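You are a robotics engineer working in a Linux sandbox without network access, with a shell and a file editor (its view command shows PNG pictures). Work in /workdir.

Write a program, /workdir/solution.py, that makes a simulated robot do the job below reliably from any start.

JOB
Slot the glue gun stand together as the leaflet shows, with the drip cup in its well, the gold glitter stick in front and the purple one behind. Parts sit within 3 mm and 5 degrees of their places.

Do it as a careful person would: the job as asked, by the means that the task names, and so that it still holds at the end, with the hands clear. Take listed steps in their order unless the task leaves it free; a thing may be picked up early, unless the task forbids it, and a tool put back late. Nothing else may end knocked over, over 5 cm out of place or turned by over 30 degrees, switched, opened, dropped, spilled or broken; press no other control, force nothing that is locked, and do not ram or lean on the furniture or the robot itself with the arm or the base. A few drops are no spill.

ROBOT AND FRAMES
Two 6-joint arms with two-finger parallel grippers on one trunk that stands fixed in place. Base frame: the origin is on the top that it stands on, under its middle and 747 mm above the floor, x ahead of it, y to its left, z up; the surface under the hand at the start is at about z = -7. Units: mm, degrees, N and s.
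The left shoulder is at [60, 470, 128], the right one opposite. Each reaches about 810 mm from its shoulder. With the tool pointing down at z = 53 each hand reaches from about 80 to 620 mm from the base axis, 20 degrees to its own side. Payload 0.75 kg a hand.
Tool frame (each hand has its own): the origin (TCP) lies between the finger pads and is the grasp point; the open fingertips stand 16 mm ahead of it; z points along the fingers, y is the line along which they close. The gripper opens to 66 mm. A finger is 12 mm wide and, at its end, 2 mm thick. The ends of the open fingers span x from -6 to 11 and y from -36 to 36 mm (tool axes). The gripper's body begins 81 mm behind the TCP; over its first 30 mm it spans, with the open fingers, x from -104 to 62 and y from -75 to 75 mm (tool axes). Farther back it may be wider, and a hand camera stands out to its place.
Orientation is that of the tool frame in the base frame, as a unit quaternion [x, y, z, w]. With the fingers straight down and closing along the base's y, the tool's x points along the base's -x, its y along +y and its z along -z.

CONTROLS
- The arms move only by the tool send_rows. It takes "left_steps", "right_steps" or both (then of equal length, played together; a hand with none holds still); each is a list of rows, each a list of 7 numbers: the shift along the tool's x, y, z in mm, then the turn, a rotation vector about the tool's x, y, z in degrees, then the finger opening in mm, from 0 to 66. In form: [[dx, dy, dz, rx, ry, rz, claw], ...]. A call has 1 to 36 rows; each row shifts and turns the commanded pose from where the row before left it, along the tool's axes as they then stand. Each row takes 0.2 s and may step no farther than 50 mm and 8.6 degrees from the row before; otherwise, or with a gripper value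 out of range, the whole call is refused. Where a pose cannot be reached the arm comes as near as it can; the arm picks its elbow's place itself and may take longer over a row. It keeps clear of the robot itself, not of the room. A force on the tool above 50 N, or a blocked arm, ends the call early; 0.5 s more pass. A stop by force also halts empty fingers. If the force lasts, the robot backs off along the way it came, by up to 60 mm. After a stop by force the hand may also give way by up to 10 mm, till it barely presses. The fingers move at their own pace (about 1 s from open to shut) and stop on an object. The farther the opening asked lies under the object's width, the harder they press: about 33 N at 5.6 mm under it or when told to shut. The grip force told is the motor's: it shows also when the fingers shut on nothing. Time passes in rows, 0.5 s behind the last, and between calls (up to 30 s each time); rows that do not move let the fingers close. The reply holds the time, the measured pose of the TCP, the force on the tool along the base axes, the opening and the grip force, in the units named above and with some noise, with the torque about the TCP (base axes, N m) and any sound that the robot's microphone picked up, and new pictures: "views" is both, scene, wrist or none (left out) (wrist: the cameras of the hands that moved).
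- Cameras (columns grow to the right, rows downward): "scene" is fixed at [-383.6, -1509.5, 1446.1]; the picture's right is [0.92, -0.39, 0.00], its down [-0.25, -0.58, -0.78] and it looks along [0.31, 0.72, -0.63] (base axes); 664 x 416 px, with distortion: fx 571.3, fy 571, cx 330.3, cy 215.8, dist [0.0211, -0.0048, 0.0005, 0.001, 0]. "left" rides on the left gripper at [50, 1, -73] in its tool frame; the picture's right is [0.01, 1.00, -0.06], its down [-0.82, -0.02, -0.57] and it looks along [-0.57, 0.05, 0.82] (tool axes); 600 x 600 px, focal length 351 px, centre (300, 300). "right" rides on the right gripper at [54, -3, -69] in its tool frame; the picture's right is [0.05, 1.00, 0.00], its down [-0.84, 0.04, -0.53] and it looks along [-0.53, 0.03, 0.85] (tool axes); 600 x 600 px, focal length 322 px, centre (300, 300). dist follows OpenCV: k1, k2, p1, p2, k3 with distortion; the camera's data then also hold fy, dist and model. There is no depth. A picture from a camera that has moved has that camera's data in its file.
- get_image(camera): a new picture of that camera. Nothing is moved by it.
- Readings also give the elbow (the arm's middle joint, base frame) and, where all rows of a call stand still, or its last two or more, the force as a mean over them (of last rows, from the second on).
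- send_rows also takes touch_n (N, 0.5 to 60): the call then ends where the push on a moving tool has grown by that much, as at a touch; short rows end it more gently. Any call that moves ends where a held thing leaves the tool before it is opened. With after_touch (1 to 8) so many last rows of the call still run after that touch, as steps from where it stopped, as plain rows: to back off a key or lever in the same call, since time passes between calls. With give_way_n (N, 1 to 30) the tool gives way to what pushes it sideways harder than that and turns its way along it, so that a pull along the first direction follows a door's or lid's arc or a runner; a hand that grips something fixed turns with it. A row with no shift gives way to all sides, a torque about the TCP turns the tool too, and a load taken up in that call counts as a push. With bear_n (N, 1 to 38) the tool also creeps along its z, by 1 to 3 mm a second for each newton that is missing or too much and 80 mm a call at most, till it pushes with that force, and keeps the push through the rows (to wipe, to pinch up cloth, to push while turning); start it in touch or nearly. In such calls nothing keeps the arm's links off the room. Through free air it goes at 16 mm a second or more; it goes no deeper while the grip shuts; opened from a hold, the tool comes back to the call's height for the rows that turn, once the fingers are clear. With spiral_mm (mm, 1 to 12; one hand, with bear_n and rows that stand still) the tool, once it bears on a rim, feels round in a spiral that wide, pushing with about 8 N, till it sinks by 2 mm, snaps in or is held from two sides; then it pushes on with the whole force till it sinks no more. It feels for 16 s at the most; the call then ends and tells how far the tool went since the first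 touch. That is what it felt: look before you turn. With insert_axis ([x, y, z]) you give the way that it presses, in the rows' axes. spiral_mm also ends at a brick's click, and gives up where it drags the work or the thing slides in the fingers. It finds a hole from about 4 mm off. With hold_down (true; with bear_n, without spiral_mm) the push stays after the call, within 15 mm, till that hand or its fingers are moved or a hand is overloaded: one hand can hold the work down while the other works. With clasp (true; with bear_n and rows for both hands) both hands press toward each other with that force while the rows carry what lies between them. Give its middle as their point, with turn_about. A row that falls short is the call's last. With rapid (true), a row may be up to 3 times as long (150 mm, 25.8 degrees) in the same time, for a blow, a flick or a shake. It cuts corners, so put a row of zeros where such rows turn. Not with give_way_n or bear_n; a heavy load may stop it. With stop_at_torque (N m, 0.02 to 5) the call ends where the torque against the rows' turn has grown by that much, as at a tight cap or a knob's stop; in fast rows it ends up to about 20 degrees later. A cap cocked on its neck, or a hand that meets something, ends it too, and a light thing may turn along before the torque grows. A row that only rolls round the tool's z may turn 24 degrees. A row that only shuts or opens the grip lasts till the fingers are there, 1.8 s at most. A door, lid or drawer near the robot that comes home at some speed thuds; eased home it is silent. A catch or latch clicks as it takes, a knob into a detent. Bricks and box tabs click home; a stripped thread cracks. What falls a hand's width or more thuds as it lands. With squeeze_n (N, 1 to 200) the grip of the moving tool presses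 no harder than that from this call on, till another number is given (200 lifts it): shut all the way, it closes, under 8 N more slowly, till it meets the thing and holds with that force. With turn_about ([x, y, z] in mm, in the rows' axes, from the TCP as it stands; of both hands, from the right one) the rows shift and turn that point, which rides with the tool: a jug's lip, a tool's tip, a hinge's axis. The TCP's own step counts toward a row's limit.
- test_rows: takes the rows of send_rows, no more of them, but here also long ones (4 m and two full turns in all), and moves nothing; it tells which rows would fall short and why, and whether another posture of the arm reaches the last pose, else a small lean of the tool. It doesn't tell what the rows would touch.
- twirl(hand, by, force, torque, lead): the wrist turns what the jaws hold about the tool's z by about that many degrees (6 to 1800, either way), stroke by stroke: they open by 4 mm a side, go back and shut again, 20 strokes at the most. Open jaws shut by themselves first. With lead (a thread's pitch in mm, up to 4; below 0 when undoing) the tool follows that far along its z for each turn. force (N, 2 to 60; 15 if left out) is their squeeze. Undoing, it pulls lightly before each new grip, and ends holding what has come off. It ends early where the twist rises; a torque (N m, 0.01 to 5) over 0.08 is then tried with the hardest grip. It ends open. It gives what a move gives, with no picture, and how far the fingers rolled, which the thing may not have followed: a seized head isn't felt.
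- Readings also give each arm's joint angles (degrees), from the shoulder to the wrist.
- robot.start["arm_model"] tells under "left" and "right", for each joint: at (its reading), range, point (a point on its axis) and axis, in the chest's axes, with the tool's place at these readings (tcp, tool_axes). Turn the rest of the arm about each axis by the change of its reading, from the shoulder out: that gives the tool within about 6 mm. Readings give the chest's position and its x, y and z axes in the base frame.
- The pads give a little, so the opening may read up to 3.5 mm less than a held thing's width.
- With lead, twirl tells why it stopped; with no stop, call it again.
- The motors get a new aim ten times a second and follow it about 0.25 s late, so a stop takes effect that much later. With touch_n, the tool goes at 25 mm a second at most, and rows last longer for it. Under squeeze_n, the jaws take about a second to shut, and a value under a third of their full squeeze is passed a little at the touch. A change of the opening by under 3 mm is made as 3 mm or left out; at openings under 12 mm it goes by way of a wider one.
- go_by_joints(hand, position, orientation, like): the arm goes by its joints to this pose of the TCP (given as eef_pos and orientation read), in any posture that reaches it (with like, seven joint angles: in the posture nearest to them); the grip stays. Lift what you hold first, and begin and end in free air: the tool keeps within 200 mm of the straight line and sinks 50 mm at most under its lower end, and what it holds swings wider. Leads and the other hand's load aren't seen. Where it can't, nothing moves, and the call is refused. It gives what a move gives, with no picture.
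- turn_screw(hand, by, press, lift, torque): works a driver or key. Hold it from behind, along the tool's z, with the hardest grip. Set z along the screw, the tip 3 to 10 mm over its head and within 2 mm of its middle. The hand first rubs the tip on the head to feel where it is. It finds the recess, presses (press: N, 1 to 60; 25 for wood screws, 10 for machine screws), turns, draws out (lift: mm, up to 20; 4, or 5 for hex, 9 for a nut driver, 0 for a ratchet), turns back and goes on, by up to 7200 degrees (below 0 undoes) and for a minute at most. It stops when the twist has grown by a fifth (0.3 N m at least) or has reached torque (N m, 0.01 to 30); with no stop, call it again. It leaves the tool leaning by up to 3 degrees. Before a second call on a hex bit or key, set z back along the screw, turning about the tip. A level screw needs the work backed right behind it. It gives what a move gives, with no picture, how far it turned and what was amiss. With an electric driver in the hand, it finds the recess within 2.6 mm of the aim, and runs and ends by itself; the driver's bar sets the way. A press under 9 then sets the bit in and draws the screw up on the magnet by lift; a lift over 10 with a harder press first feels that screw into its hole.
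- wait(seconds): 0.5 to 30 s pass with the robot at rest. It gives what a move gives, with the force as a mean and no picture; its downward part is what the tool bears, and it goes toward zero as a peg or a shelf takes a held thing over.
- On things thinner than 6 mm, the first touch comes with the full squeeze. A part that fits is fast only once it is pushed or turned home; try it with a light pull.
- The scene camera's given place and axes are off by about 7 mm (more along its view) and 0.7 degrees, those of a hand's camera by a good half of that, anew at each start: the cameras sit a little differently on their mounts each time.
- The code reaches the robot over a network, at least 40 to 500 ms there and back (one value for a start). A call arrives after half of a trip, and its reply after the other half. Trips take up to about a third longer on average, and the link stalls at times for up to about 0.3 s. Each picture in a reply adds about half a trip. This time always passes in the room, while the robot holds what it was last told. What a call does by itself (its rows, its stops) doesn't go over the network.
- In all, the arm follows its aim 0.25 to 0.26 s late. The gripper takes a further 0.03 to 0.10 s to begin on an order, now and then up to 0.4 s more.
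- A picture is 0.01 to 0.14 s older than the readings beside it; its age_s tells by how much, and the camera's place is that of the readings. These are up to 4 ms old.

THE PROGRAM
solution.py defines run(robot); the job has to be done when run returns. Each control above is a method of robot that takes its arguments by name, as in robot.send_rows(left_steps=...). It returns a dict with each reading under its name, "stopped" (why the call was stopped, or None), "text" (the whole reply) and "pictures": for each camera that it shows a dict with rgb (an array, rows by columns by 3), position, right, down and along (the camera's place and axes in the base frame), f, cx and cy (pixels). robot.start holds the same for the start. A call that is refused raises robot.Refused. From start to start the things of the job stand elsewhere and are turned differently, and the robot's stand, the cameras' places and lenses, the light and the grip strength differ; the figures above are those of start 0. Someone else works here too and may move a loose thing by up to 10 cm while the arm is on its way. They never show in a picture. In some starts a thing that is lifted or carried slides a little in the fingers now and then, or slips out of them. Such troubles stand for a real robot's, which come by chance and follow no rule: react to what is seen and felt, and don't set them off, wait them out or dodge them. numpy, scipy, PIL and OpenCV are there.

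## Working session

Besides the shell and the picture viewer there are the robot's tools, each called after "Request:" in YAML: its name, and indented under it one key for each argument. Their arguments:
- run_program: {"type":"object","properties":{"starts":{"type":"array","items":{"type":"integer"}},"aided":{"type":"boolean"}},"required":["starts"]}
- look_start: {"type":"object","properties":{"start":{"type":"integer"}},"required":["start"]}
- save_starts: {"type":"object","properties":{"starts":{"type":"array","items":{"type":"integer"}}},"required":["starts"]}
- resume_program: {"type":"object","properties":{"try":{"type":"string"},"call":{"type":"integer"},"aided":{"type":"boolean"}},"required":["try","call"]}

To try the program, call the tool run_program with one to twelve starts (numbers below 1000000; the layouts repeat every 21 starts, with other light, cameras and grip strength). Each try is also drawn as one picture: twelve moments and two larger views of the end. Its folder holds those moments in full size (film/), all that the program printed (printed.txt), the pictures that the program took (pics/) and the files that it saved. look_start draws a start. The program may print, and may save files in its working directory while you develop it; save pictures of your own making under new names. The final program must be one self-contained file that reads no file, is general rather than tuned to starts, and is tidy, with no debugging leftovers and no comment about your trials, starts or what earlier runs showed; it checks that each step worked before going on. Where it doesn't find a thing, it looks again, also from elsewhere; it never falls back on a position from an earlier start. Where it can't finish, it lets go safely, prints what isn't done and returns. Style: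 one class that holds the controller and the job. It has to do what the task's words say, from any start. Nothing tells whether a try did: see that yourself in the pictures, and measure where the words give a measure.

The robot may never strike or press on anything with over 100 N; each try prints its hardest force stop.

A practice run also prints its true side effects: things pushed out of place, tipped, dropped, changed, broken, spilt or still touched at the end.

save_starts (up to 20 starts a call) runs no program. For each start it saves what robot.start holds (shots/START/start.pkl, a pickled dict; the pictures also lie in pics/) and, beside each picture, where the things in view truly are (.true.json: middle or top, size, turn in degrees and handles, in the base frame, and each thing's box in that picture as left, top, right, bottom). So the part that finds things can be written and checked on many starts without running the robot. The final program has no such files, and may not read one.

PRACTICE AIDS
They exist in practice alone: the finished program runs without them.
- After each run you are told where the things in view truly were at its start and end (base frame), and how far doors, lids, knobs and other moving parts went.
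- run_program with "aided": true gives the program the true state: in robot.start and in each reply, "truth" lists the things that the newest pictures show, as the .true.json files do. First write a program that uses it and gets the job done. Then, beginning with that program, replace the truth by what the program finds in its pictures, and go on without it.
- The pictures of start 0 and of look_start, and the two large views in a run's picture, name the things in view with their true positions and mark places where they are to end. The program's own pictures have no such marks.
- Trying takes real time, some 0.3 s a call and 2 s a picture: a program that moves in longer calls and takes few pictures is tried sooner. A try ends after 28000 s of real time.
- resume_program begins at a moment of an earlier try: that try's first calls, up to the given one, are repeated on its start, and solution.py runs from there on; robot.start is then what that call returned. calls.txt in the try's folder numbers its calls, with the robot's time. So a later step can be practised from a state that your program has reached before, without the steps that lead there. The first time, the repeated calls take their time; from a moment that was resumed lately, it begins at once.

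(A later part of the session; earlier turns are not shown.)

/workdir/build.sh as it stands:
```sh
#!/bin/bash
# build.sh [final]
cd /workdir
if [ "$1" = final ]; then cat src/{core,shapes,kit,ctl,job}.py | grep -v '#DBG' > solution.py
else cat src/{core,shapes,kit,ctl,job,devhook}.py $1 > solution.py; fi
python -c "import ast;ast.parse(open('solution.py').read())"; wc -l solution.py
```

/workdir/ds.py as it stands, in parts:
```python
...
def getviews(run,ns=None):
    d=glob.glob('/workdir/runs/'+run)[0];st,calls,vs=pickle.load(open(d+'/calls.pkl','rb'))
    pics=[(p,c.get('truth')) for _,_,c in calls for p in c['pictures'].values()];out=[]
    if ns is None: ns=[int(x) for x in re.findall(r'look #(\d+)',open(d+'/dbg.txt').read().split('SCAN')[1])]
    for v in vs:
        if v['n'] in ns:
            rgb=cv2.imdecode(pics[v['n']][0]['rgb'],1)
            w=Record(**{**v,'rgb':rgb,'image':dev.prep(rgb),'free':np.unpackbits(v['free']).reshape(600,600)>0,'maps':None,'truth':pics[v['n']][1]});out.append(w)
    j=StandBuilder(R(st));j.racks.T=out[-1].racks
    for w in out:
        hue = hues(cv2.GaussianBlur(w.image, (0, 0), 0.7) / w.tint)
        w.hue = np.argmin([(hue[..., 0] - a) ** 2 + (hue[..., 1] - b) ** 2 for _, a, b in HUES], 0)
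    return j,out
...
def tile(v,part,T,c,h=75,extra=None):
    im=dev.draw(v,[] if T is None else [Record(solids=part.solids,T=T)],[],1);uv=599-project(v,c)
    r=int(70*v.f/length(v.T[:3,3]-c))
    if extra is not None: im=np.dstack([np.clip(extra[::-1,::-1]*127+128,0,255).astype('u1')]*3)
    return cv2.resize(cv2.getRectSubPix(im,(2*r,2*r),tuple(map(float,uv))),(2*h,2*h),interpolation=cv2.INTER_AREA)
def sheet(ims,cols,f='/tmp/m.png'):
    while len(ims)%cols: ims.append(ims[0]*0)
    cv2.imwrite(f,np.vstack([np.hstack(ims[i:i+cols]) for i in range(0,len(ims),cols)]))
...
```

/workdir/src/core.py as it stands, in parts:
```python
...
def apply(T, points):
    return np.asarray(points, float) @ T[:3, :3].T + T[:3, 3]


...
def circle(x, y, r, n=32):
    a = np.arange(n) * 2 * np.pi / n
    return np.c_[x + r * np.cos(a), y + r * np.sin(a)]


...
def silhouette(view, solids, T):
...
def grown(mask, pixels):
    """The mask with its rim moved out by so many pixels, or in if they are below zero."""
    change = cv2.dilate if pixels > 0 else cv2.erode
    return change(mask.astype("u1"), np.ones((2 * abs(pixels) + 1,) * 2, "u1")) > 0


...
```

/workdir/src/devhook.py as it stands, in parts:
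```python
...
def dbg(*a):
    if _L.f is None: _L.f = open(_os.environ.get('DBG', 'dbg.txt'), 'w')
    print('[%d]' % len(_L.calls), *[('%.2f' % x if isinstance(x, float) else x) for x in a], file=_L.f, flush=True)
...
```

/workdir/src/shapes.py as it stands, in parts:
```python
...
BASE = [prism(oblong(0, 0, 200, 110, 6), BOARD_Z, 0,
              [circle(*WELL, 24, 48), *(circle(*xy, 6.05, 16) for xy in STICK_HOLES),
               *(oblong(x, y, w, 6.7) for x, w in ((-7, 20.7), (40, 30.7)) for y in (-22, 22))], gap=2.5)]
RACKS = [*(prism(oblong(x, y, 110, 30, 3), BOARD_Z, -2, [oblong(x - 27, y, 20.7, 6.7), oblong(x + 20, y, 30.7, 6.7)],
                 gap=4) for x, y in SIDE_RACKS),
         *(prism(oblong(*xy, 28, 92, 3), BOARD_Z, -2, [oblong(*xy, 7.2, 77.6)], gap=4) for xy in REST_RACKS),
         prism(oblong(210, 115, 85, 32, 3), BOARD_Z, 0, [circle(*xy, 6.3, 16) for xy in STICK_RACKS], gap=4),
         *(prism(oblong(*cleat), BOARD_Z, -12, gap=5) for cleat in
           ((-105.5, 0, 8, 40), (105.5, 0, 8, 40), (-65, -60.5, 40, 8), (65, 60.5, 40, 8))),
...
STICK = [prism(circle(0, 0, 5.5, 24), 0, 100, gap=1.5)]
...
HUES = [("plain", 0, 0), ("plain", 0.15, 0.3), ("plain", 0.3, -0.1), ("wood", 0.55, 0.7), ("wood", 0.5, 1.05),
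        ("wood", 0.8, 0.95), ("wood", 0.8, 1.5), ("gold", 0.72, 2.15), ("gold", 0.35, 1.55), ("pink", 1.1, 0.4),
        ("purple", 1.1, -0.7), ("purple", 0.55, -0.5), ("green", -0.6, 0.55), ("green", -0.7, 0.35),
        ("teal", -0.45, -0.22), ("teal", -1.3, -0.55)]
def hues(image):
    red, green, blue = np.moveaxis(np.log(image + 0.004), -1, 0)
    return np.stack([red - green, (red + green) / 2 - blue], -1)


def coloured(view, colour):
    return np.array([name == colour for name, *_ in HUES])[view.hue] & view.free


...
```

Request:
run_program:
  starts: [6317,6314,6302,2112]
  aided: true

```text
start 6317: the program ran to its end; ended at 648 s after 422 calls; force stops 0; side effects: none; picture: runs/019_start6317/film.png
truly, at the start (base frame, mm): stand side middle [281.0, 86.0, 52.0], turned -92.0 degrees; stand side middle [361.0, 83.0, 52.0], turned -92.0 degrees; nozzle rest middle [289.0, -310.0, 35.0], turned 178.0 degrees; barrel rest middle [286.0, -381.0, 38.0], turned 178.0 degrees; drip cup middle [445.0, -108.0, 20.0], turned 90.0 degrees; gold glitter stick middle [416.0, -311.0, 59.0], turned -29.0 degrees; purple glitter stick middle [414.0, -357.0, 59.0], turned -80.0 degrees; yellow t-shirt middle [298.0, 425.0, 34.0], its own corners (two of the hem, then the upper outer ends) [[237.0, 403.0, 1.0], [290.0, 448.0, 1.0], [404.0, 410.0, 1.0], [321.0, 385.0, 0.0]], the middle of its top edge [313.0, 403.0, 76.0], 17% lying open; stand base middle [315.0, -132.0, 16.0], turned -92.0 degrees; glue gun stand project board middle [352.0, -134.0, 12.0], turned -92.0 degrees
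truly, at the end (base frame, mm): stand side middle [294.0, -150.0, 54.0], turned -92.0 degrees; stand side middle [336.0, -152.0, 54.0], turned -92.0 degrees; nozzle rest middle [316.0, -122.0, 64.0], turned 178.0 degrees; barrel rest middle [314.0, -177.0, 85.0], turned 178.0 degrees; drip cup middle [319.0, -72.0, 25.0], turned 87.0 degrees; gold glitter stick middle [416.0, -311.0, 59.0], turned -29.0 degrees; purple glitter stick middle [341.0, -214.0, 60.0], turned -18.0 degrees; stand base middle [316.0, -132.0, 16.0], turned -92.0 degrees; glue gun stand project board middle [352.0, -134.0, 12.0], turned -92.0 degrees; yellow t-shirt middle [298.0, 425.0, 34.0], its own corners (two of the hem, then the upper outer ends) [[237.0, 403.0, 1.0], [290.0, 448.0, 1.0], [404.0, 410.0, 1.0], [321.0, 385.0, 0.0]], the middle of its top edge [313.0, 403.0, 76.0], 17% lying open; glue gun stand leaflet middle [625.0, -144.0, 132.0], turned -92.0 degrees
dropped
the back side can't be made out in the hand
dropped
dropped
dropped
the gold stick is not where it was
the gold stick is not where it was
the gold stick is not where it was
the gold stick is not where it was
the gold stick is not where it was
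the gold stick is not where it was
giving up on the gold stick
dropped

start 6314: the program ran to its end; ended at 1004 s after 488 calls; force stops 0; side effects: none; picture: runs/019_start6314/film.png
truly, at the start (base frame, mm): stand side middle [280.0, 104.0, 53.0], turned -93.0 degrees; stand side middle [363.0, 100.0, 53.0], turned -93.0 degrees; nozzle rest middle [285.0, -305.0, 35.0], turned -3.0 degrees; barrel rest middle [281.0, -378.0, 38.0], turned -3.0 degrees; drip cup middle [436.0, 49.0, 20.0], turned -56.0 degrees; gold glitter stick middle [416.0, -308.0, 60.0], turned 79.0 degrees; purple glitter stick middle [414.0, -354.0, 60.0], turned 140.0 degrees; stand base middle [313.0, -122.0, 16.0], turned -93.0 degrees; glue gun stand project board middle [352.0, -123.0, 11.0], turned -93.0 degrees; glue gun stand leaflet middle [624.0, -137.0, 131.0], turned -93.0 degrees; yellow t-shirt middle [303.0, 436.0, 33.0], its own corners (two of the hem, then the upper outer ends) [[242.0, 414.0, 0.0], [295.0, 459.0, 0.0], [409.0, 420.0, 0.0], [326.0, 396.0, -1.0]], the middle of its top edge [318.0, 413.0, 75.0], 17% lying open
truly, at the end (base frame, mm): stand side middle [291.0, -141.0, 55.0], turned -93.0 degrees; stand side middle [334.0, -143.0, 55.0], turned -93.0 degrees; nozzle rest middle [314.0, -113.0, 64.0], turned 177.0 degrees; barrel rest middle [311.0, -169.0, 87.0], turned -3.0 degrees; drip cup middle [318.0, -60.0, 25.0], turned -43.0 degrees; gold glitter stick middle [281.0, -204.0, 61.0], turned 104.0 degrees; purple glitter stick middle [339.0, -206.0, 61.0], turned -36.0 degrees; stand base middle [314.0, -122.0, 16.0], turned -93.0 degrees; yellow t-shirt middle [303.0, 436.0, 33.0], its own corners (two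 of the hem, then the upper outer ends) [[242.0, 414.0, 0.0], [295.0, 459.0, 0.0], [409.0, 420.0, 0.0], [326.0, 396.0, -1.0]], the middle of its top edge [318.0, 413.0, 75.0], 17% lying open; glue gun stand project board middle [352.0, -123.0, 11.0], turned -93.0 degrees; glue gun stand leaflet middle [624.0, -137.0, 131.0], turned -93.0 degrees
dropped
dropped
dropped
dropped
dropped
dropped

start 6302: the program ran to its end; ended at 836 s after 470 calls; force stops 0; side effects: none; picture: runs/019_start6302/film.png
truly, at the start (base frame, mm): stand side middle [255.0, 217.0, 43.0], turned -94.0 degrees; stand side middle [335.0, 211.0, 43.0], turned -94.0 degrees; nozzle rest middle [236.0, -264.0, 22.0], turned 172.0 degrees; barrel rest middle [252.0, -196.0, 25.0], turned 180.0 degrees; drip cup middle [371.0, 18.0, 11.0], turned -88.0 degrees; gold glitter stick middle [378.0, -182.0, 49.0], turned -5.0 degrees; purple glitter stick middle [375.0, -227.0, 49.0], turned 71.0 degrees; stand base middle [283.0, -1.0, 7.0], turned -94.0 degrees; glue gun stand project board middle [320.0, -3.0, 3.0], turned -94.0 degrees; glue gun stand leaflet middle [588.0, -56.0, 123.0], turned -94.0 degrees; white-potted succulent middle [573.0, -406.0, 43.0], turned 172.0 degrees
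truly, at the end (base frame, mm): stand side middle [261.0, -19.0, 45.0], turned -94.0 degrees; stand side middle [302.0, -22.0, 45.0], turned -94.0 degrees; nozzle rest middle [284.0, 8.0, 54.0], turned 176.0 degrees; barrel rest middle [280.0, -47.0, 76.0], turned 176.0 degrees; drip cup middle [287.0, 58.0, 16.0], turned -81.0 degrees; gold glitter stick middle [250.0, -79.0, 50.0], turned 3.0 degrees; purple glitter stick middle [306.0, -83.0, 50.0], turned 132.0 degrees; stand base middle [283.0, -2.0, 7.0], turned -94.0 degrees; glue gun stand project board middle [320.0, -3.0, 3.0], turned -94.0 degrees; yellow t-shirt middle [283.0, 557.0, 25.0], its own corners (two of the hem, then the upper outer ends) [[221.0, 536.0, -8.0], [275.0, 580.0, -8.0], [387.0, 539.0, -8.0], [304.0, 516.0, -9.0]], the middle of its top edge [297.0, 534.0, 67.0], 17% lying open; white-potted succulent middle [573.0, -406.0, 43.0], turned 172.0 degrees; glue gun stand leaflet middle [588.0, -56.0, 123.0], turned -94.0 degrees
dropped
the back side can't be made out in the hand
dropped
dropped
dropped
dropped
dropped

start 2112: the program ran to its end; ended at 971 s after 539 calls; force stops 1, the hardest at 50 N; side effects: none; picture: runs/019_start2112/film.png
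truly, at the start (base frame, mm): stand side middle [271.0, 178.0, 45.0], turned -94.0 degrees; stand side middle [350.0, 172.0, 45.0], turned -94.0 degrees; nozzle rest middle [261.0, -282.0, 28.0], turned 176.0 degrees; barrel rest middle [266.0, -212.0, 31.0], turned 176.0 degrees; drip cup middle [395.0, 19.0, 13.0], turned 3.0 degrees; gold glitter stick middle [391.0, -217.0, 51.0], turned 111.0 degrees; purple glitter stick middle [388.0, -262.0, 51.0], turned 179.0 degrees; stand base middle [298.0, -38.0, 10.0], turned -94.0 degrees; glue gun stand project board middle [334.0, -41.0, 5.0], turned -94.0 degrees; glue gun stand leaflet middle [607.0, -60.0, 126.0], turned -94.0 degrees
truly, at the end (base frame, mm): stand side middle [277.0, -56.0, 47.0], turned -94.0 degrees; stand side middle [317.0, -59.0, 47.0], turned -94.0 degrees; nozzle rest middle [299.0, -30.0, 56.0], turned 176.0 degrees; barrel rest middle [295.0, -84.0, 77.0], turned -4.0 degrees; drip cup middle [303.0, 21.0, 18.0], turned -41.0 degrees; gold glitter stick middle [265.0, -116.0, 52.0], turned -131.0 degrees; purple glitter stick middle [321.0, -120.0, 52.0], turned -123.0 degrees; stand base middle [298.0, -39.0, 10.0], turned -94.0 degrees; glue gun stand project board middle [334.0, -41.0, 5.0], turned -94.0 degrees; yellow t-shirt middle [299.0, 520.0, 28.0], its own corners (two of the hem, then the upper outer ends) [[237.0, 499.0, -6.0], [291.0, 543.0, -6.0], [403.0, 501.0, -6.0], [320.0, 479.0, -6.0]], the middle of its top edge [313.0, 497.0, 70.0], 17% lying open; grey-potted succulent middle [518.0, 519.0, 45.0], turned 105.0 degrees; brush pot middle [588.0, -470.0, 40.0], turned -88.0 degrees; glue gun stand leaflet middle [607.0, -60.0, 126.0], turned -94.0 degrees
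dropped
the back side can't be made out in the hand
the left hand was stopped
the back side can't be made out in the hand
dropped
dropped
dropped
dropped
dropped
```

```bash
cd /workdir; grep -B5 "SETBACK the gold" runs/019_start6317/dbg.txt | grep -E "look|confirm" | sed 's/  */ /g' | cut -c1-120 | head -8; sed -n '/DROP back/,/plan front/p' runs/019_start2112/dbg.txt | grep -E "plan|STOP|SETBACK|creep|grip|watch|DROP" | sed 's/  */ /g' | cut -c1-200 | awk '/STOP/{p=1} {a[NR]=$0} p==1{for(i=(NR>22?NR-22:1);i<=NR;i++)print a[i]; p=2; n=NR} p==2 && NR>n && NR<n+8 {print}'
```

```text
[311] look #86 right k0.942 board [ 0.05 -0.95 0.09]
[311] confirm gold stick m0.60 n151 c0.32 [185.87 113.79 -13.67] [ 0.42 -0.24 90.09] False
[322] look #92 right k0.942 board [ 0.15 -0.9 0.11]
[322] confirm gold stick m0.60 n148 c0.31 [185.77 113.83 -13.84] [ 0.42 -0.17 90.11] False
[333] look #98 right k0.942 board [ 0.18 -0.89 0.11]
[333] confirm gold stick m0.61 n149 c0.33 [186.04 114.07 -14.21] [ 0.39 -0.29 90.11] False
[344] look #104 right k0.942 board [ 0.19 -0.89 0.11]
[344] confirm gold stick m0.63 n140 c0.32 [186.4 113.31 -14.42] [-0.14 -0.18 90.12] False
[23] DROP back side [-117.3 31.01 34.62]
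[25] SETBACK dropped
[33] watch step [-2.4 -0.44 -3.8 1.82 1.76 0.21] sd [0.3 0.08 0.51 0.19 0.59 0.13]
[33] watch step [-10.95 -2.54 0.95 -1.04 -3.59 -2.77] sd [0.23 0.11 0.29 0.2 0.49 0.25]
[33] watch step [-21.14 -0.46 -5.41 5. 3.59 2.05] sd [0.29 0.05 0.4 0.08 0.73 0.12]
[33] SETBACK the back side can't be made out in the hand
[38] creep z -9.7 miss [-11.08 -14.38 -27.38 -3.78 3.03 -0.02] trail [ -8. -8. -12.] F [-3.8 2.6 34.3]
[39] STOP left stopped in row 9 (left hand): the force on the tool passed its limit at 50 N (the readings are from after the stop); the commanded pose is now the measured one False [ 20.33 -16.14 44.6
[39] SETBACK the left hand was stopped
[47] watch step [-0.49 -2.01 -0.41 1.33 -0.8 -1.84] sd [0.34 0.09 0.39 0.12 0.86 0.19]
[47] watch step [ -7.09 -2.01 -0.13 1.31 -11.59 -1.15] sd [0.36 0.09 0.41 0.14 1.04 0.21]
[47] watch step [-22.17 -0.49 5.4 6.19 15.81 1.38] sd [0.29 0.14 0.52 0.34 0.73 0.16]
[47] SETBACK the back side can't be made out in the hand
[52] creep z -9.7 miss [ -7.31 -15.68 -18.76 -3.34 1.49 0.07] trail [ -7.31 -8. -12. ] F [ 1.6 -0.5 26.6]
[53] creep z -20.7 miss [-10.05 -25.82 -25.1 -4.7 2.61 -0.48] trail [ -7.31 -8. -12. ] F [ 8.1 -3. 41.2]
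```

```bash
cd /workdir && ./build.sh >/dev/null && cat > t20.py <<'EOF'
import ds,glob,re
from ds import *
ims=[];plot=np.full((420,420,3),255,'u1');P=lambda h:(int((h[0]+.5)*170),int(410-h[1]*110))
for d in sorted(glob.glob('runs/01[79]_*')):
    if not os.path.exists(d+'/calls.pkl'): continue
    t=open(d+'/dbg.txt').read()
    if 'plan gold' not in t: continue
    n=int(re.search(r'look #(\d+)',t.split('plan gold')[1])[1])
    j,(v,)=getviews(d[5:],[n]);T=dict(v.parts)['gold stick'];H=hues(cv2.GaussianBlur(v.image,(0,0),.7)/v.tint)
    m=grown(silhouette(v,STICK,T),-2)&v.free;w=grown(silhouette(v,BASE,np.eye(4)),-4)&v.free;r=grown(silhouette(v,RACKS[2:5],v.racks),-4)&v.free&~grown(m,8)
    for mask,c in ((w,(200,100,0)),(r,(0,160,0)),(m,(0,0,255) if '6317' in d else (0,170,255))):
        for h in H[mask][::max(mask.sum()//150,1)]: cv2.circle(plot,P(h),1,c,-1)
    print(d[9:],np.percentile(H[m],[15,50,85],axis=0).T.ravel(),'%.2f'%coloured(v,'gold')[m].mean())
    if '6317' in d: ims.append(tile(v,j.parts[5],None,apply(T,[0,0,70]),210))
for n,a,b in HUES: cv2.putText(plot,'+'+n,P((a-.02,b-.03)),0,.4,(0,0,0))
cv2.imwrite('/tmp/m.png',np.hstack(ims+[plot]))
EOF
python t20.py
```

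```text
start2111 [0.54 0.68 0.76 1.56 1.77 1.98] 0.56
start2116 [0.7  0.73 0.81 2.02 2.36 2.74] 0.94
start2117 [0.72 0.75 0.85 1.66 1.95 2.17] 0.66
start2119 [0.71 0.82 0.92 1.7  1.9  2.31] 0.71
start4201 [0.41 0.73 0.8  1.79 1.97 2.48] 0.88
start4204 [0.63 0.7  0.78 1.96 2.26 2.63] 0.93
start4206 [0.53 0.62 0.7  1.69 1.84 2.19] 0.79
start4207 [0.64 0.67 0.75 1.94 2.23 2.55] 0.93
start4213 [0.53 0.6  0.71 1.83 2.02 2.38] 0.93
start4218 [0.48 0.54 0.63 1.56 1.67 1.94] 0.79
start2112 [0.53 0.62 0.73 1.88 2.14 2.47] 0.91
start6302 [0.59 0.62 0.7  1.64 1.81 2.07] 0.64
start6314 [0.43 0.77 0.87 1.96 2.16 2.63] 0.95
start6317 [0.68 0.79 0.86 1.48 1.68 1.95] 0.24
```

View /tmp/m.png

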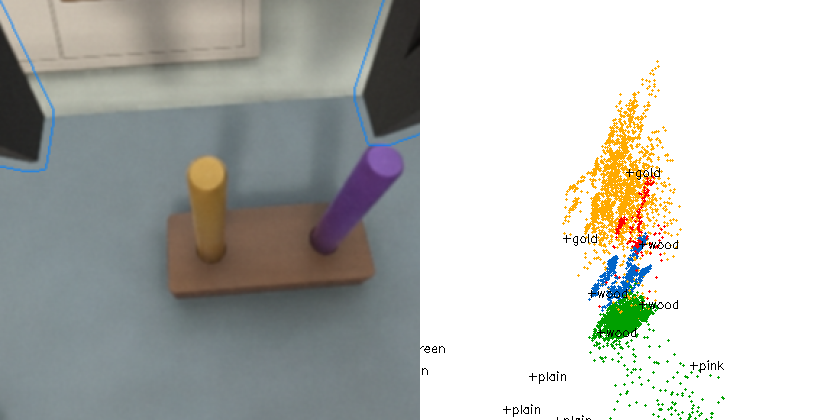

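```bash
cd /workdir && wc -l src/*.py && cat build.sh
```

```text
  384 src/core.py
  350 src/ctl.py
   35 src/devhook.py
  555 src/job.py
   58 src/kit.py
   83 src/shapes.py
 1465 total
#!/bin/bash
# build.sh [final]
cd /workdir
if [ "$1" = final ]; then cat src/{core,shapes,kit,ctl,job}.py | grep -v '#DBG' > solution.py
else cat src/{core,shapes,kit,ctl,job,devhook}.py $1 > solution.py; fi
python -c "import ast;ast.parse(open('solution.py').read())"; wc -l solution.py
```

```bash
cd /workdir && cat src/core.py src/shapes.py
```

```text
"""Builds the glue gun stand in the leaflet's order: sides, nozzle rest, barrel rest, drip cup, glitter sticks.

The kit's shapes are fitted to the edges in the hand cameras' pictures. That finds the parts and, through a Kalman
filter, corrects the arms' readings. One hand carries a part while both cameras measure it over its seat. A part that
has fallen over is picked up as it lies and passed from hand to hand till it is upright.
"""
import itertools
from functools import lru_cache
from types import SimpleNamespace as Record

import cv2
import numpy as np
from scipy.ndimage import gaussian_filter
from scipy.spatial import ConvexHull, KDTree
from scipy.spatial.transform import Rotation

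DEG = np.pi / 180
BLACK = 0.025  # light level under which contrast is mostly grain


# ---------------------------------------------------------------- poses (4 x 4, mm)

def pose(p=(0, 0, 0), rot=None, yaw=0.0):
    T = np.eye(4)
    T[:3, :3] = turn([0, 0, yaw]) if rot is None else rot
    T[:3, 3] = p
    return T


def turn(degrees):
    return cv2.Rodrigues(np.array(degrees, float) * DEG)[0]


def turn_of(rot):
    return Rotation.from_matrix(rot[:3, :3]).as_rotvec() / DEG


def tilt_of(T):
    return np.arccos(np.clip(T[2, 2], -1, 1)) / DEG


def inv(T):
    return pose(-T[:3, :3].T @ T[:3, 3], T[:3, :3].T)


def apply(T, points):
    return np.asarray(points, float) @ T[:3, :3].T + T[:3, 3]


def nudged(T, step, about=None):
    """T shifted by step[:3] and turned by step[3:] about a point, all in the outer frame."""
    about = T[:3, 3] if about is None else np.asarray(about, float)
    rot = turn(step[3:]) if len(step) > 3 else np.eye(3)
    return pose(about + step[:3] - rot @ about, rot) @ T


def step_to(goal, T):
    return np.r_[goal[:3, 3] - T[:3, 3], turn_of(goal[:3, :3] @ T[:3, :3].T)]


def length(v):
    return np.linalg.norm(v, axis=-1)


def unit(v):
    return v / (length(v)[..., None] + 1e-12)


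# ---------------------------------------------------------------- shapes

def circle(x, y, r, n=32):
    a = np.arange(n) * 2 * np.pi / n
    return np.c_[x + r * np.cos(a), y + r * np.sin(a)]


def oblong(x, y, w, h, r=0.0):
    arc = np.linspace(0, 90, 4) if r else np.zeros(1)
    return np.array([[x + sx * (w / 2 - r) + r * np.cos((a + 90 * i) * DEG),
                      y + sy * (h / 2 - r) + r * np.sin((a + 90 * i) * DEG)]
                     for i, (sx, sy) in enumerate([(1, 1), (-1, 1), (-1, -1), (1, -1)]) for a in arc])


def prism(outline, low, high, holes=(), axes=(0, 1, 2), gap=2.0):
    """An outline drawn out along axes[2]. Its edges are rows of: point, direction, the two faces' normals, crease."""
    loops = [np.array(outline, float)] + [np.array(hole, float)[::-1] for hole in holes]
    edges = []

    def spread(span):
        n = max(1, round(span / gap))
        return (np.arange(n) + 0.5) / n * span

    for is_hole, loop in enumerate(loops):
        runs = np.roll(loop, -1, 0) - loop
        along = unit(runs)
        out = np.c_[along[:, 1], -along[:, 0]]
        for i, corner in enumerate(loop):
            for level, up in [(high, 1)] if is_hole else [(high, 1), (low, -1)]:
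                edges += [[*(corner + s * along[i]), level, *along[i], 0, 0, 0, up, *out[i], 0, 1]
                          for s in spread(length(runs[i]))]
            if out[i - 1] @ along[i] < 0:
                edges += [[*corner, low + s, 0, 0, 1, *out[i - 1], 0, *out[i], 0, out[i - 1] @ out[i] < 0.6]
                          for s in spread(high - low)]
    edges, order = np.array(edges), np.argsort(axes)
    at, along, face_a, face_b = (edges[:, i:i + 3][:, order] for i in (0, 3, 6, 9))
    return Record(at=at, along=along, face_a=face_a, face_b=face_b, crease=edges[:, 12] > 0, axes=list(axes),
                  starts=np.vstack(loops), runs=np.vstack([np.roll(loop, -1, 0) - loop for loop in loops]),
                  corners=len(loops[0]), box=np.array([[*loops[0].min(0), low], [*loops[0].max(0), high]]))


def skin(solid, n=110):
    """Points spread over a solid's outside, and for each its normal times the area that it stands for."""
    outline, runs, (low, high) = solid.starts[:solid.corners], solid.runs[:solid.corners], solid.box
    shares, size, ends = np.c_[np.arange(n) + 0.5] * [1 / n, 0.618] % 1, high - low, np.cumsum(length(runs))
    way, height = (shares * [ends[-1], size[2]]).T
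    i = np.searchsorted(ends, way)
    rows = [[*(end + left * along), low[2] + z, *np.r_[along[1], -along[0], 0] * ends[-1] * size[2] / n]
            for end, along, left, z in zip((outline + runs)[i], unit(runs[i]), way - ends[i], height)]
    rows += [[*xy, z, 0, 0, up * size[0] * size[1] / n] for xy in low[:2] + shares * size[:2]
             if cv2.pointPolygonTest(outline.astype("f4"), xy, False) > 0 for z, up in ((low[2], -1), (high[2], 1))]
    return np.moveaxis(np.reshape(rows, (-1, 2, 3))[..., np.argsort(solid.axes)], 1, 0)


def blocks(solid, points, eye):
    """Which of the lines of sight from the points to the eye pass through the solid."""
    p, d = points[:, solid.axes], (eye - points)[:, solid.axes] + 1e-9
    bounds = (solid.box[:, None] - p) / d
    enter, leave = np.maximum(bounds.min(0).max(1), 0), np.minimum(bounds.max(0).min(1), 1)
    hit = enter < leave
    if hit.any():
        a = (p + enter[:, None] * d)[hit, None, :2] - solid.starts
        d, e = d[hit, None, :2], solid.runs
        det = e[:, 0] * d[..., 1] - e[:, 1] * d[..., 0] + 1e-12
        on_edge = (a[..., 0] * d[..., 1] - a[..., 1] * d[..., 0]) / det
        on_ray = (a[..., 0] * e[:, 1] - a[..., 1] * e[:, 0]) / det
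        crossed = (on_edge >= 0) & (on_edge < 1) & (on_ray > -1e-7)
        hit[hit] = (crossed.sum(1) % 2 == 1) | (crossed & (on_ray < (leave - enter)[hit, None])).any(1)
    return hit


# ---------------------------------------------------------------- fitting shapes to pictures

def project(view, points):
    q = apply(inv(view.T), points)
    return view.f * q[..., :2] / np.maximum(q[..., 2:], 1.0) + view.centre


def pick(image, uv):
    u, v = (np.clip(np.rint(uv[..., i]).astype(int), 0, image.shape[1 - i] - 1) for i in (0, 1))
    return image[v, u]


def edge_maps(image):
    """How strong an edge each pixel has, for eight directions, at three degrees of blur."""
    image = np.log(cv2.GaussianBlur(image, (0, 0), 0.9) + BLACK)
    gx, gy = (cv2.Sobel(image, -1, *d, scale=1 / 8) for d in ((1, 0), (0, 1)))
    xx, yy, xy = (gx * gx).sum(2), (gy * gy).sum(2), (gx * gy).sum(2)
    size, angle = np.sqrt(xx + yy), np.arctan2(2 * xy, xx - yy)
    size = size ** 2 / (size ** 2 + 0.08 ** 2) * (size / (cv2.dilate(size, np.ones((5, 5))) + 1e-6)) ** 2
    maps = np.dstack([(255 * size * np.maximum(np.cos(angle - i * np.pi / 4), 0) ** 2).astype("u1") for i in range(8)])
    return [cv2.GaussianBlur(cv2.dilate(maps, np.ones((n, n))), (0, 0), n / 2) for n in (9, 5, 3)]


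def seen_edges(view, body, T, others=()):
    """The edge points of a body at T that the view shows, with their pixels and the normals there."""
    eye = apply(inv(T), view.T[:3, 3])
    rows = []
    for s in body.solids:
        a, b = (((eye - s.at) * n).sum(1) > 0 for n in (s.face_a, s.face_b))
        rows.append(np.c_[s.at, s.along, unit(s.face_a + s.face_b), a ^ b][(a ^ b) | (a & s.crease)])
    rows = np.vstack(rows)
    at, along, out = apply(T, rows[:, :3]), rows[:, 3:6] @ T[:3, :3].T, rows[:, 6:9] @ T[:3, :3].T
    uv = project(view, at)
    run = project(view, at + along) - uv
    keep = pick(view.free, uv) & (length(run) > 0.25) & (apply(inv(view.T), at)[:, 2] > 15)
    for thing, where in [(body, T)] + [(o, o.T) for o in others if o is not body]:
        back = inv(where)
        for s in thing.solids:
            keep[keep] = ~blocks(s, apply(back, (at + 0.3 * out)[keep]), apply(back, view.T[:3, 3]))
    normal = unit(np.c_[run[:, 1], -run[:, 0]])
    normal *= np.where(((project(view, at + out) - uv) * normal).sum(1) < 0, -1, 1)[:, None]
    return Record(at=at[keep], uv=uv[keep], normal=normal[keep], rim=rows[keep, 9] > 0)


def pixel_rates(view, at, about):
    """Pixels moved per mm of shift and per degree of turn about a point."""
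    q = apply(inv(view.T), at)
    rate = np.zeros((len(at), 2, 3))
    rate[:, 0, 0] = rate[:, 1, 1] = 1
    rate[:, :, 2] = -q[:, :2] / q[:, 2:]
    rate = rate * (view.f / q[:, 2, None, None]) @ view.T[:3, :3].T
    return np.dstack([rate, np.cross((at - about)[:, None], rate) * DEG])


def edge_offsets(view, edges, reach):
    """For each edge point, how many pixels along its normal the picture's edge lies, and how clear that is."""
    s = np.arange(-reach - 1.5, reach + 1.6, 0.5)
    tangent = edges.normal[:, ::-1] * [1, -1]
    line = edges.uv[:, None] + s[:, None] * edges.normal[:, None]
    strips = [cv2.remap(view.image, (line + t * tangent[:, None]).astype("f4"), None, cv2.INTER_CUBIC,
                        borderMode=cv2.BORDER_REPLICATE) for t in (-1.5, 0, 1.5)]
    profile = sum(strips) / 3
    rise = profile[:, 2:] - profile[:, :-2]
    slope, contrast = length(rise), length(rise[:, 1:-1] / (profile[:, 2:-2] + BLACK))
    askew = length(strips[2] - strips[0])[:, 2:-2] / 3
    left, mid, right = slope[:, :-2], slope[:, 1:-1], slope[:, 2:]
    peak = (mid >= left) & (mid > right) & (askew < 0.6 * mid)
    clear = peak * contrast ** 2 / (contrast ** 2 + 0.09 ** 2)
    best = np.arange(len(mid)), np.argmax(clear * contrast ** 0.3 * np.exp(-0.7 * (s[2:-2] / reach) ** 2), 1)
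    fine = (left - right)[best] / np.minimum((left - 2 * mid + right)[best], -1e-9) / 4
    return s[2:-2][best[1]] + np.clip(fine, -0.5, 0.5), clear[best]


def rough_steps(views, edges, about, sigma, rng, keep=3):
    """The few steps within sigma that lay the edges best on the pictures' edges: a random search, coarse to fine."""
    sets = []
    for view, e in zip(views, edges):
        if view.maps is None:
            view.maps = edge_maps(view.image)
        i = rng.permutation(len(e.at))[:200]
        bins = np.rint(np.arctan2(e.normal[i, 1], e.normal[i, 0]) / (np.pi / 8)).astype(int) % 8
        sets.append((view, e.uv[i], pixel_rates(view, e.at[i], about), bins))
    rates = np.vstack([rate.reshape(-1, 6) for _, _, rate, _ in sets])
    if len(rates) < 20:
        return [np.zeros(6)]
    metric = 2 * rates.T @ rates / len(rates)
    steps = np.vstack([np.zeros(6), rng.normal(size=(2500, 6)) * sigma])
    for level, radius in ((0, 6.0), (0, 4.0), (1, 2.5), (1, 1.5), (2, 1.0), (2, 1.0)):
        score = -0.004 * ((steps / sigma) ** 2).sum(1)
        for view, uv, rate, bins in sets:
            px = np.clip(uv[..., None] + rate @ steps.T + 0.5, 0, len(view.free) - 1).astype(int)
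            score += view.maps[level][px[:, 1], px[:, 0], bins[:, None]].sum(0) / 128 / len(rates)
        left, best = steps[np.argsort(-score)[:400]], []
        while len(left) and len(best) < 12:
            best.append(left[0])
            d = left - left[0]
            left = left[(d @ metric * d).sum(1) > max(radius, 2.5) ** 2]
        spread = np.linalg.cholesky(np.linalg.inv(3 * metric / radius ** 2 + np.diag(2 / sigma ** 2)))
        steps = np.vstack([best, np.repeat(best, 60, 0) + rng.normal(size=(60 * len(best), 6)) @ spread.T])
    return best[:keep]


def fit(views, edges_at, about, sigma, rough=True):
    """The rigid motion, of about sigma, that lays edges_at(view, motion) on the edges in the pictures."""
    sigma, about, results = np.array(sigma, float), np.array(about, float), []
    starts = [np.zeros(6)]
    if rough:
        starts = rough_steps(views, [edges_at(v, np.eye(4)) for v in views], about, sigma, np.random.default_rng(0))
    for step in starts:
        for reach, scale in ((5, 2.0), (3, 1.2), (2, 0.7), (2, 0.5)):
            rates, offsets, clear = [np.zeros((0, 6))], [np.zeros(0)], [np.zeros(0)]
            for view in views:
                e = edges_at(view, nudged(np.eye(4), step, about))
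                if len(e.at):
                    rates.append((pixel_rates(view, e.at, about + step[:3]) * e.normal[..., None]).sum(1))
                    for store, values in zip((offsets, clear), edge_offsets(view, e, reach)):
                        store.append(values)
            rates, offsets, clear = np.vstack(rates), np.concatenate(offsets), np.concatenate(clear)
            change = np.zeros(6)
            for _ in range(6):
                weight = clear / (1 + ((offsets - rates @ change) / scale) ** 2) ** 1.5
                normal = (rates.T * weight) @ rates / 2 + np.diag(1 / sigma ** 2)
                change = np.linalg.solve(normal, (rates.T * weight) @ offsets / 2 - step / sigma ** 2)
            step = step + change
        met = (clear * np.exp(-0.5 * (offsets - rates @ change) ** 2 / 0.8 ** 2)).sum()
        results.append(Record(motion=nudged(np.eye(4), step, about), step=step, count=len(clear),
                              match=met / (len(clear) + 10), doubt=np.linalg.inv(normal)))
    return max(results, key=lambda r: r.match - 0.003 * ((r.step / sigma) ** 2).sum())


def fit_body(views, body, T, sigma, others=(), about=(0, 0, 0), rough=True):
    """A body's pose near T; sigma is in mm and degrees along and about the body's own axes."""
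    local = [Record(**{**vars(v), "T": inv(T) @ v.T}) for v in views]
    near = [Record(**{**vars(o), "T": inv(T) @ o.T}) for o in others if o is not body]
    result = fit(local, lambda v, motion: seen_edges(v, body, motion, near), about, sigma, rough)
    for view, copy in zip(views, local):
        view.maps = copy.maps
    result.T = T @ result.motion
    return result


def search_poses(views, votes, body, near):
    """Poses near a point, in any attitude, in which the body covers the most votes in the pictures; best first."""
    rng = np.random.default_rng(0)
    points, areas = skin(body.solids[0])

    def score(rots, middles):
        at, total = (points - body.middle) @ rots.swapaxes(-1, -2) + middles[..., None, :], 0
        for view, vote in zip(views, votes):
            facing = np.einsum("...i,...ij", unit(view.T[:3, 3] - middles), rots) @ areas.T
            total = total + (np.maximum(facing, 0) * pick(vote, project(view, at))).sum(-1)
        return total

    rots, middles = Rotation.from_quat(rng.normal(size=(2000, 4))).as_matrix(), near + rng.normal(size=(2000, 3)) * 4
    best = np.argsort(-score(rots, middles))[:60]
    for spread in np.geomspace(8, 0.8, 22):
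        rots, middles = rots[best], middles[best]
        steps = rng.normal(size=(len(rots), 14, 6)) * spread * np.c_[np.arange(14) > 0]
        spins = Rotation.from_rotvec(steps[..., 3:].reshape(-1, 3) * 2 * DEG).as_matrix()
        rots, middles = spins.reshape(-1, 14, 3, 3) @ rots[:, None], middles[:, None] + steps[..., :3]
        scores = score(rots, middles)
        ranks = np.argsort(-scores.max(1))[:max(len(rots) - 2, 24)]
        best = ranks, scores.argmax(1)[ranks]
    return [pose(middle, rot) @ pose(-body.middle) for rot, middle in zip(rots[best], middles[best])]


def silhouette(view, solids, T):
    mask = np.zeros(view.free.shape, "u1")
    for s in solids:
        a, b = s.starts, s.starts + s.runs
        low, high = (np.full((len(a), 1), level) for level in s.box[:, 2])
        walls = np.stack([np.c_[a, low], np.c_[b, low], np.c_[b, high], np.c_[a, high]], 1)
        walls = apply(T, walls[..., np.argsort(s.axes)])[:s.corners]
        for face in [walls[:, 0], walls[:, 3], *walls]:
            fill(mask, view, face)
    return mask > 0


def fill(mask, view, polygon):
    """Draws what lies in front of the camera of a flat polygon."""
    depth = apply(inv(view.T), polygon)[:, 2] - 5
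    if depth.min() < 0:
        pairs = zip(polygon, np.roll(polygon, -1, 0), depth, np.roll(depth, -1))
        polygon = [p for a, b, da, db in pairs
                   for p in [a] * int(da > 0) + ([a + (b - a) * da / (da - db)] if da * db < 0 else [])]
    if len(polygon):
        cv2.fillPoly(mask, [np.rint(project(view, polygon) * 8).astype("i4")], 1, shift=3)


def grown(mask, pixels):
    """The mask with its rim moved out by so many pixels, or in if they are below zero."""
    change = cv2.dilate if pixels > 0 else cv2.erode
    return change(mask.astype("u1"), np.ones((2 * abs(pixels) + 1,) * 2, "u1")) > 0


# ---------------------------------------------------------------- the arms

def forward(arm, q):
    """The tool's pose at joint angles q, and how it moves with each degree of them."""
    T, axes, points = np.eye(4), [], []
    for axis, point, angle in zip(arm.axes, arm.points, q - arm.zero):
        axes.append(T[:3, :3] @ axis)
        points.append(apply(T, point))
        rot = turn(axis * angle)
        T = T @ pose(point - rot @ point, rot)
    T = T @ arm.home
    return T, np.c_[np.cross(axes, T[:3, 3] - points) * DEG, axes].T


def inverse(arm, T, q):
    """The joint angles near q that bring the tool to T, or None."""
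    for _ in range(30):
        now, rates = forward(arm, q)
        error = step_to(T, now)
        if abs(error).max() < 1e-3:
            return q
        change = np.linalg.lstsq(rates, error, rcond=None)[0]
        q = q + change * min(1, 25 / abs(change).max())
        q[2] = max(q[2], 2)
    return None


def between(a, b, mm, degrees):
    """Evenly spaced poses after a, up to b."""
    step = step_to(b, a)
    n = int(max(length(step[:3]) / mm, length(step[3:]) / degrees)) + 1
    return [nudged(a, step * (i + 1) / n) for i in range(n)]


def hand_pose(p, heading, lean=0.0):
    """A tool that points down with its camera looking toward the heading; lean swings the fingers that way."""
    return pose(p, turn([0, 0, heading]) @ turn([0, 180 - lean, 0]))


def raised(T, mm):
    return nudged(T, [0, 0, mm])


def lifted(T, mm):
    """A tool pose moved as straight up as it can go without moving across what lies between its fingers."""
    return nudged(T, unit([0, 0, 1] - T[2, 1] * T[:3, 1]) * mm)


def drawn_back(T, mm):
    return T @ pose((0, 0, -mm))


# The kit at its nominal size. The stand's frame has its origin in the middle of the base's top,
# x from the well to the sticks' holes, y from the front to the back.
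BOARD_Z = -18.0
TABLE_Z = -27.0
WELL = (-64, 0)
STICK_HOLES = [(85, -30), (85, 30)]
SIDE_RACKS = [(-230, -45), (-230, 40)]
REST_RACKS = [(190, -20), (265, -20)]
STICK_RACKS = [(186, 115), (234, 115)]
BASE = [prism(oblong(0, 0, 200, 110, 6), BOARD_Z, 0,
              [circle(*WELL, 24, 48), *(circle(*xy, 6.05, 16) for xy in STICK_HOLES),
               *(oblong(x, y, w, 6.7) for x, w in ((-7, 20.7), (40, 30.7)) for y in (-22, 22))], gap=2.5)]
RACKS = [*(prism(oblong(x, y, 110, 30, 3), BOARD_Z, -2, [oblong(x - 27, y, 20.7, 6.7), oblong(x + 20, y, 30.7, 6.7)],
                 gap=4) for x, y in SIDE_RACKS),
         *(prism(oblong(*xy, 28, 92, 3), BOARD_Z, -2, [oblong(*xy, 7.2, 77.6)], gap=4) for xy in REST_RACKS),
         prism(oblong(210, 115, 85, 32, 3), BOARD_Z, 0, [circle(*xy, 6.3, 16) for xy in STICK_RACKS], gap=4),
         *(prism(oblong(*cleat), BOARD_Z, -12, gap=5) for cleat in
           ((-105.5, 0, 8, 40), (105.5, 0, 8, 40), (-65, -60.5, 40, 8), (65, 60.5, 40, 8))),
         prism(oblong(0, 40, 840, 310), TABLE_Z, BOARD_Z, gap=14)]
LEAFLET = np.array([[x, 222 + 0.3 * z, z] for x in range(-290, 291, 12) for z in range(-20, 240, 12)])
TRUNK = np.array([[70, y, z] for y in range(-380, 381, 20) for z in range(0, 200, 20)])  # in the robot's frame
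PAD = np.array([3.0, 0, 11])  # the middle of the pads' ends in the tool frame
FINGER = np.array([[-16.15, 4, -25], [-1.6, 0, 15.75], [8.5, 0, 15.75], [8.5, 1.65, 15.75], [18.55, 25.8, -37.3]])


def plate(outline):
    return [prism(outline, -3, 3, axes=(0, 2, 1), gap=1.5)]


def rest_plate(height, mouth):
    half = [(16.5, 0), (18.5, 3.5), (18.5, 14), (25.5, 14), (25.5, 3.5), (27.5, 0), (38, 0), (38, height - 4),
            (34, height), (mouth + 9, height), (mouth + 4.2, height - 12), (mouth, height - 16)]
    return plate(half + [(-x, z) for x, z in half[::-1]])


SIDE = plate([(-45, 12), (-37, 12), (-37, 1.7), (-17, 1.7), (-17, 12), (5, 12), (5, 1.7), (35, 1.7), (35, 12), (45, 12),
              (45, 82.8), (43.4, 86), (33, 81.6), (31.5, 78.3), (31.5, 62), (24.5, 62), (24.5, 75.7), (23.1, 79.1),
              (-25.3, 62.1), (-26.5, 58.6), (-26.5, 42), (-33.5, 42), (-33.5, 56.5), (-35.1, 59.8), (-43.7, 56),
              (-45, 52.4)])
NOZZLE_REST = rest_plate(50, 5)
BARREL_REST = rest_plate(56, 9)
CUP = [prism(circle(0, 0, 22.9, 48), 1, 26.1, [circle(0, 0, 19.8, 48)])]
STICK = [prism(circle(0, 0, 5.5, 24), 0, 100, gap=1.5)]

# Hues beside the board's own, as (log red / green, log yellow / blue).
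HUES = [("plain", 0, 0), ("plain", 0.15, 0.3), ("plain", 0.3, -0.1), ("wood", 0.55, 0.7), ("wood", 0.5, 1.05),
        ("wood", 0.8, 0.95), ("wood", 0.8, 1.5), ("gold", 0.72, 2.15), ("gold", 0.35, 1.55), ("pink", 1.1, 0.4),
        ("purple", 1.1, -0.7), ("purple", 0.55, -0.5), ("green", -0.6, 0.55), ("green", -0.7, 0.35),
        ("teal", -0.45, -0.22), ("teal", -1.3, -0.55)]


def hues(image):
    red, green, blue = np.moveaxis(np.log(image + 0.004), -1, 0)
    return np.stack([red - green, (red + green) / 2 - blue], -1)


def coloured(view, colour):
    return np.array([name == colour for name, *_ in HUES])[view.hue] & view.free


def finger_lines(opening):
    return [FINGER * [1, side, 1] + [0, side * opening / 2, 0] for side in (1, -1)]


@lru_cache(None)
def hand_blocks(opening):
    """The hand as convex blocks in the tool frame, each from two levels of (z, x from, x to, y from, y to)."""
    g = opening / 2
    levels = [[(-68, -30, 24, -76, 76), (-100, -30, 24, -76, 76)], [(-100, -36, 36, -38, 38), (-240, -36, 36, -38, 38)],
              [(-88, -113, -30, -24, 24), (-150, -113, -30, -24, 24)], [(-60, 36, 76, -18, 18), (-95, 20, 76, -18, 18)]]
    for s in (1, -1):
        knuckle = (-37, -21, 19, s * g, s * (g + 26))
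        levels += [[(16, -2, 9, s * g, s * (g + 2)), knuckle], [knuckle, (-68, -22, 20, s * g, s * (g + 32))]]
    return [ConvexHull([[x, y, z] for z, x0, x1, y0, y1 in block for x in (x0, x1) for y in (y0, y1)])
            for block in levels]


@lru_cache(None)
def hand_points(opening):
    pairs = np.array([pair for block in hand_blocks(opening) for pair in itertools.combinations(block.points, 2)])
    return np.unique(np.linspace(pairs[:, 0], pairs[:, 1], 7).reshape(-1, 3), axis=0)
```

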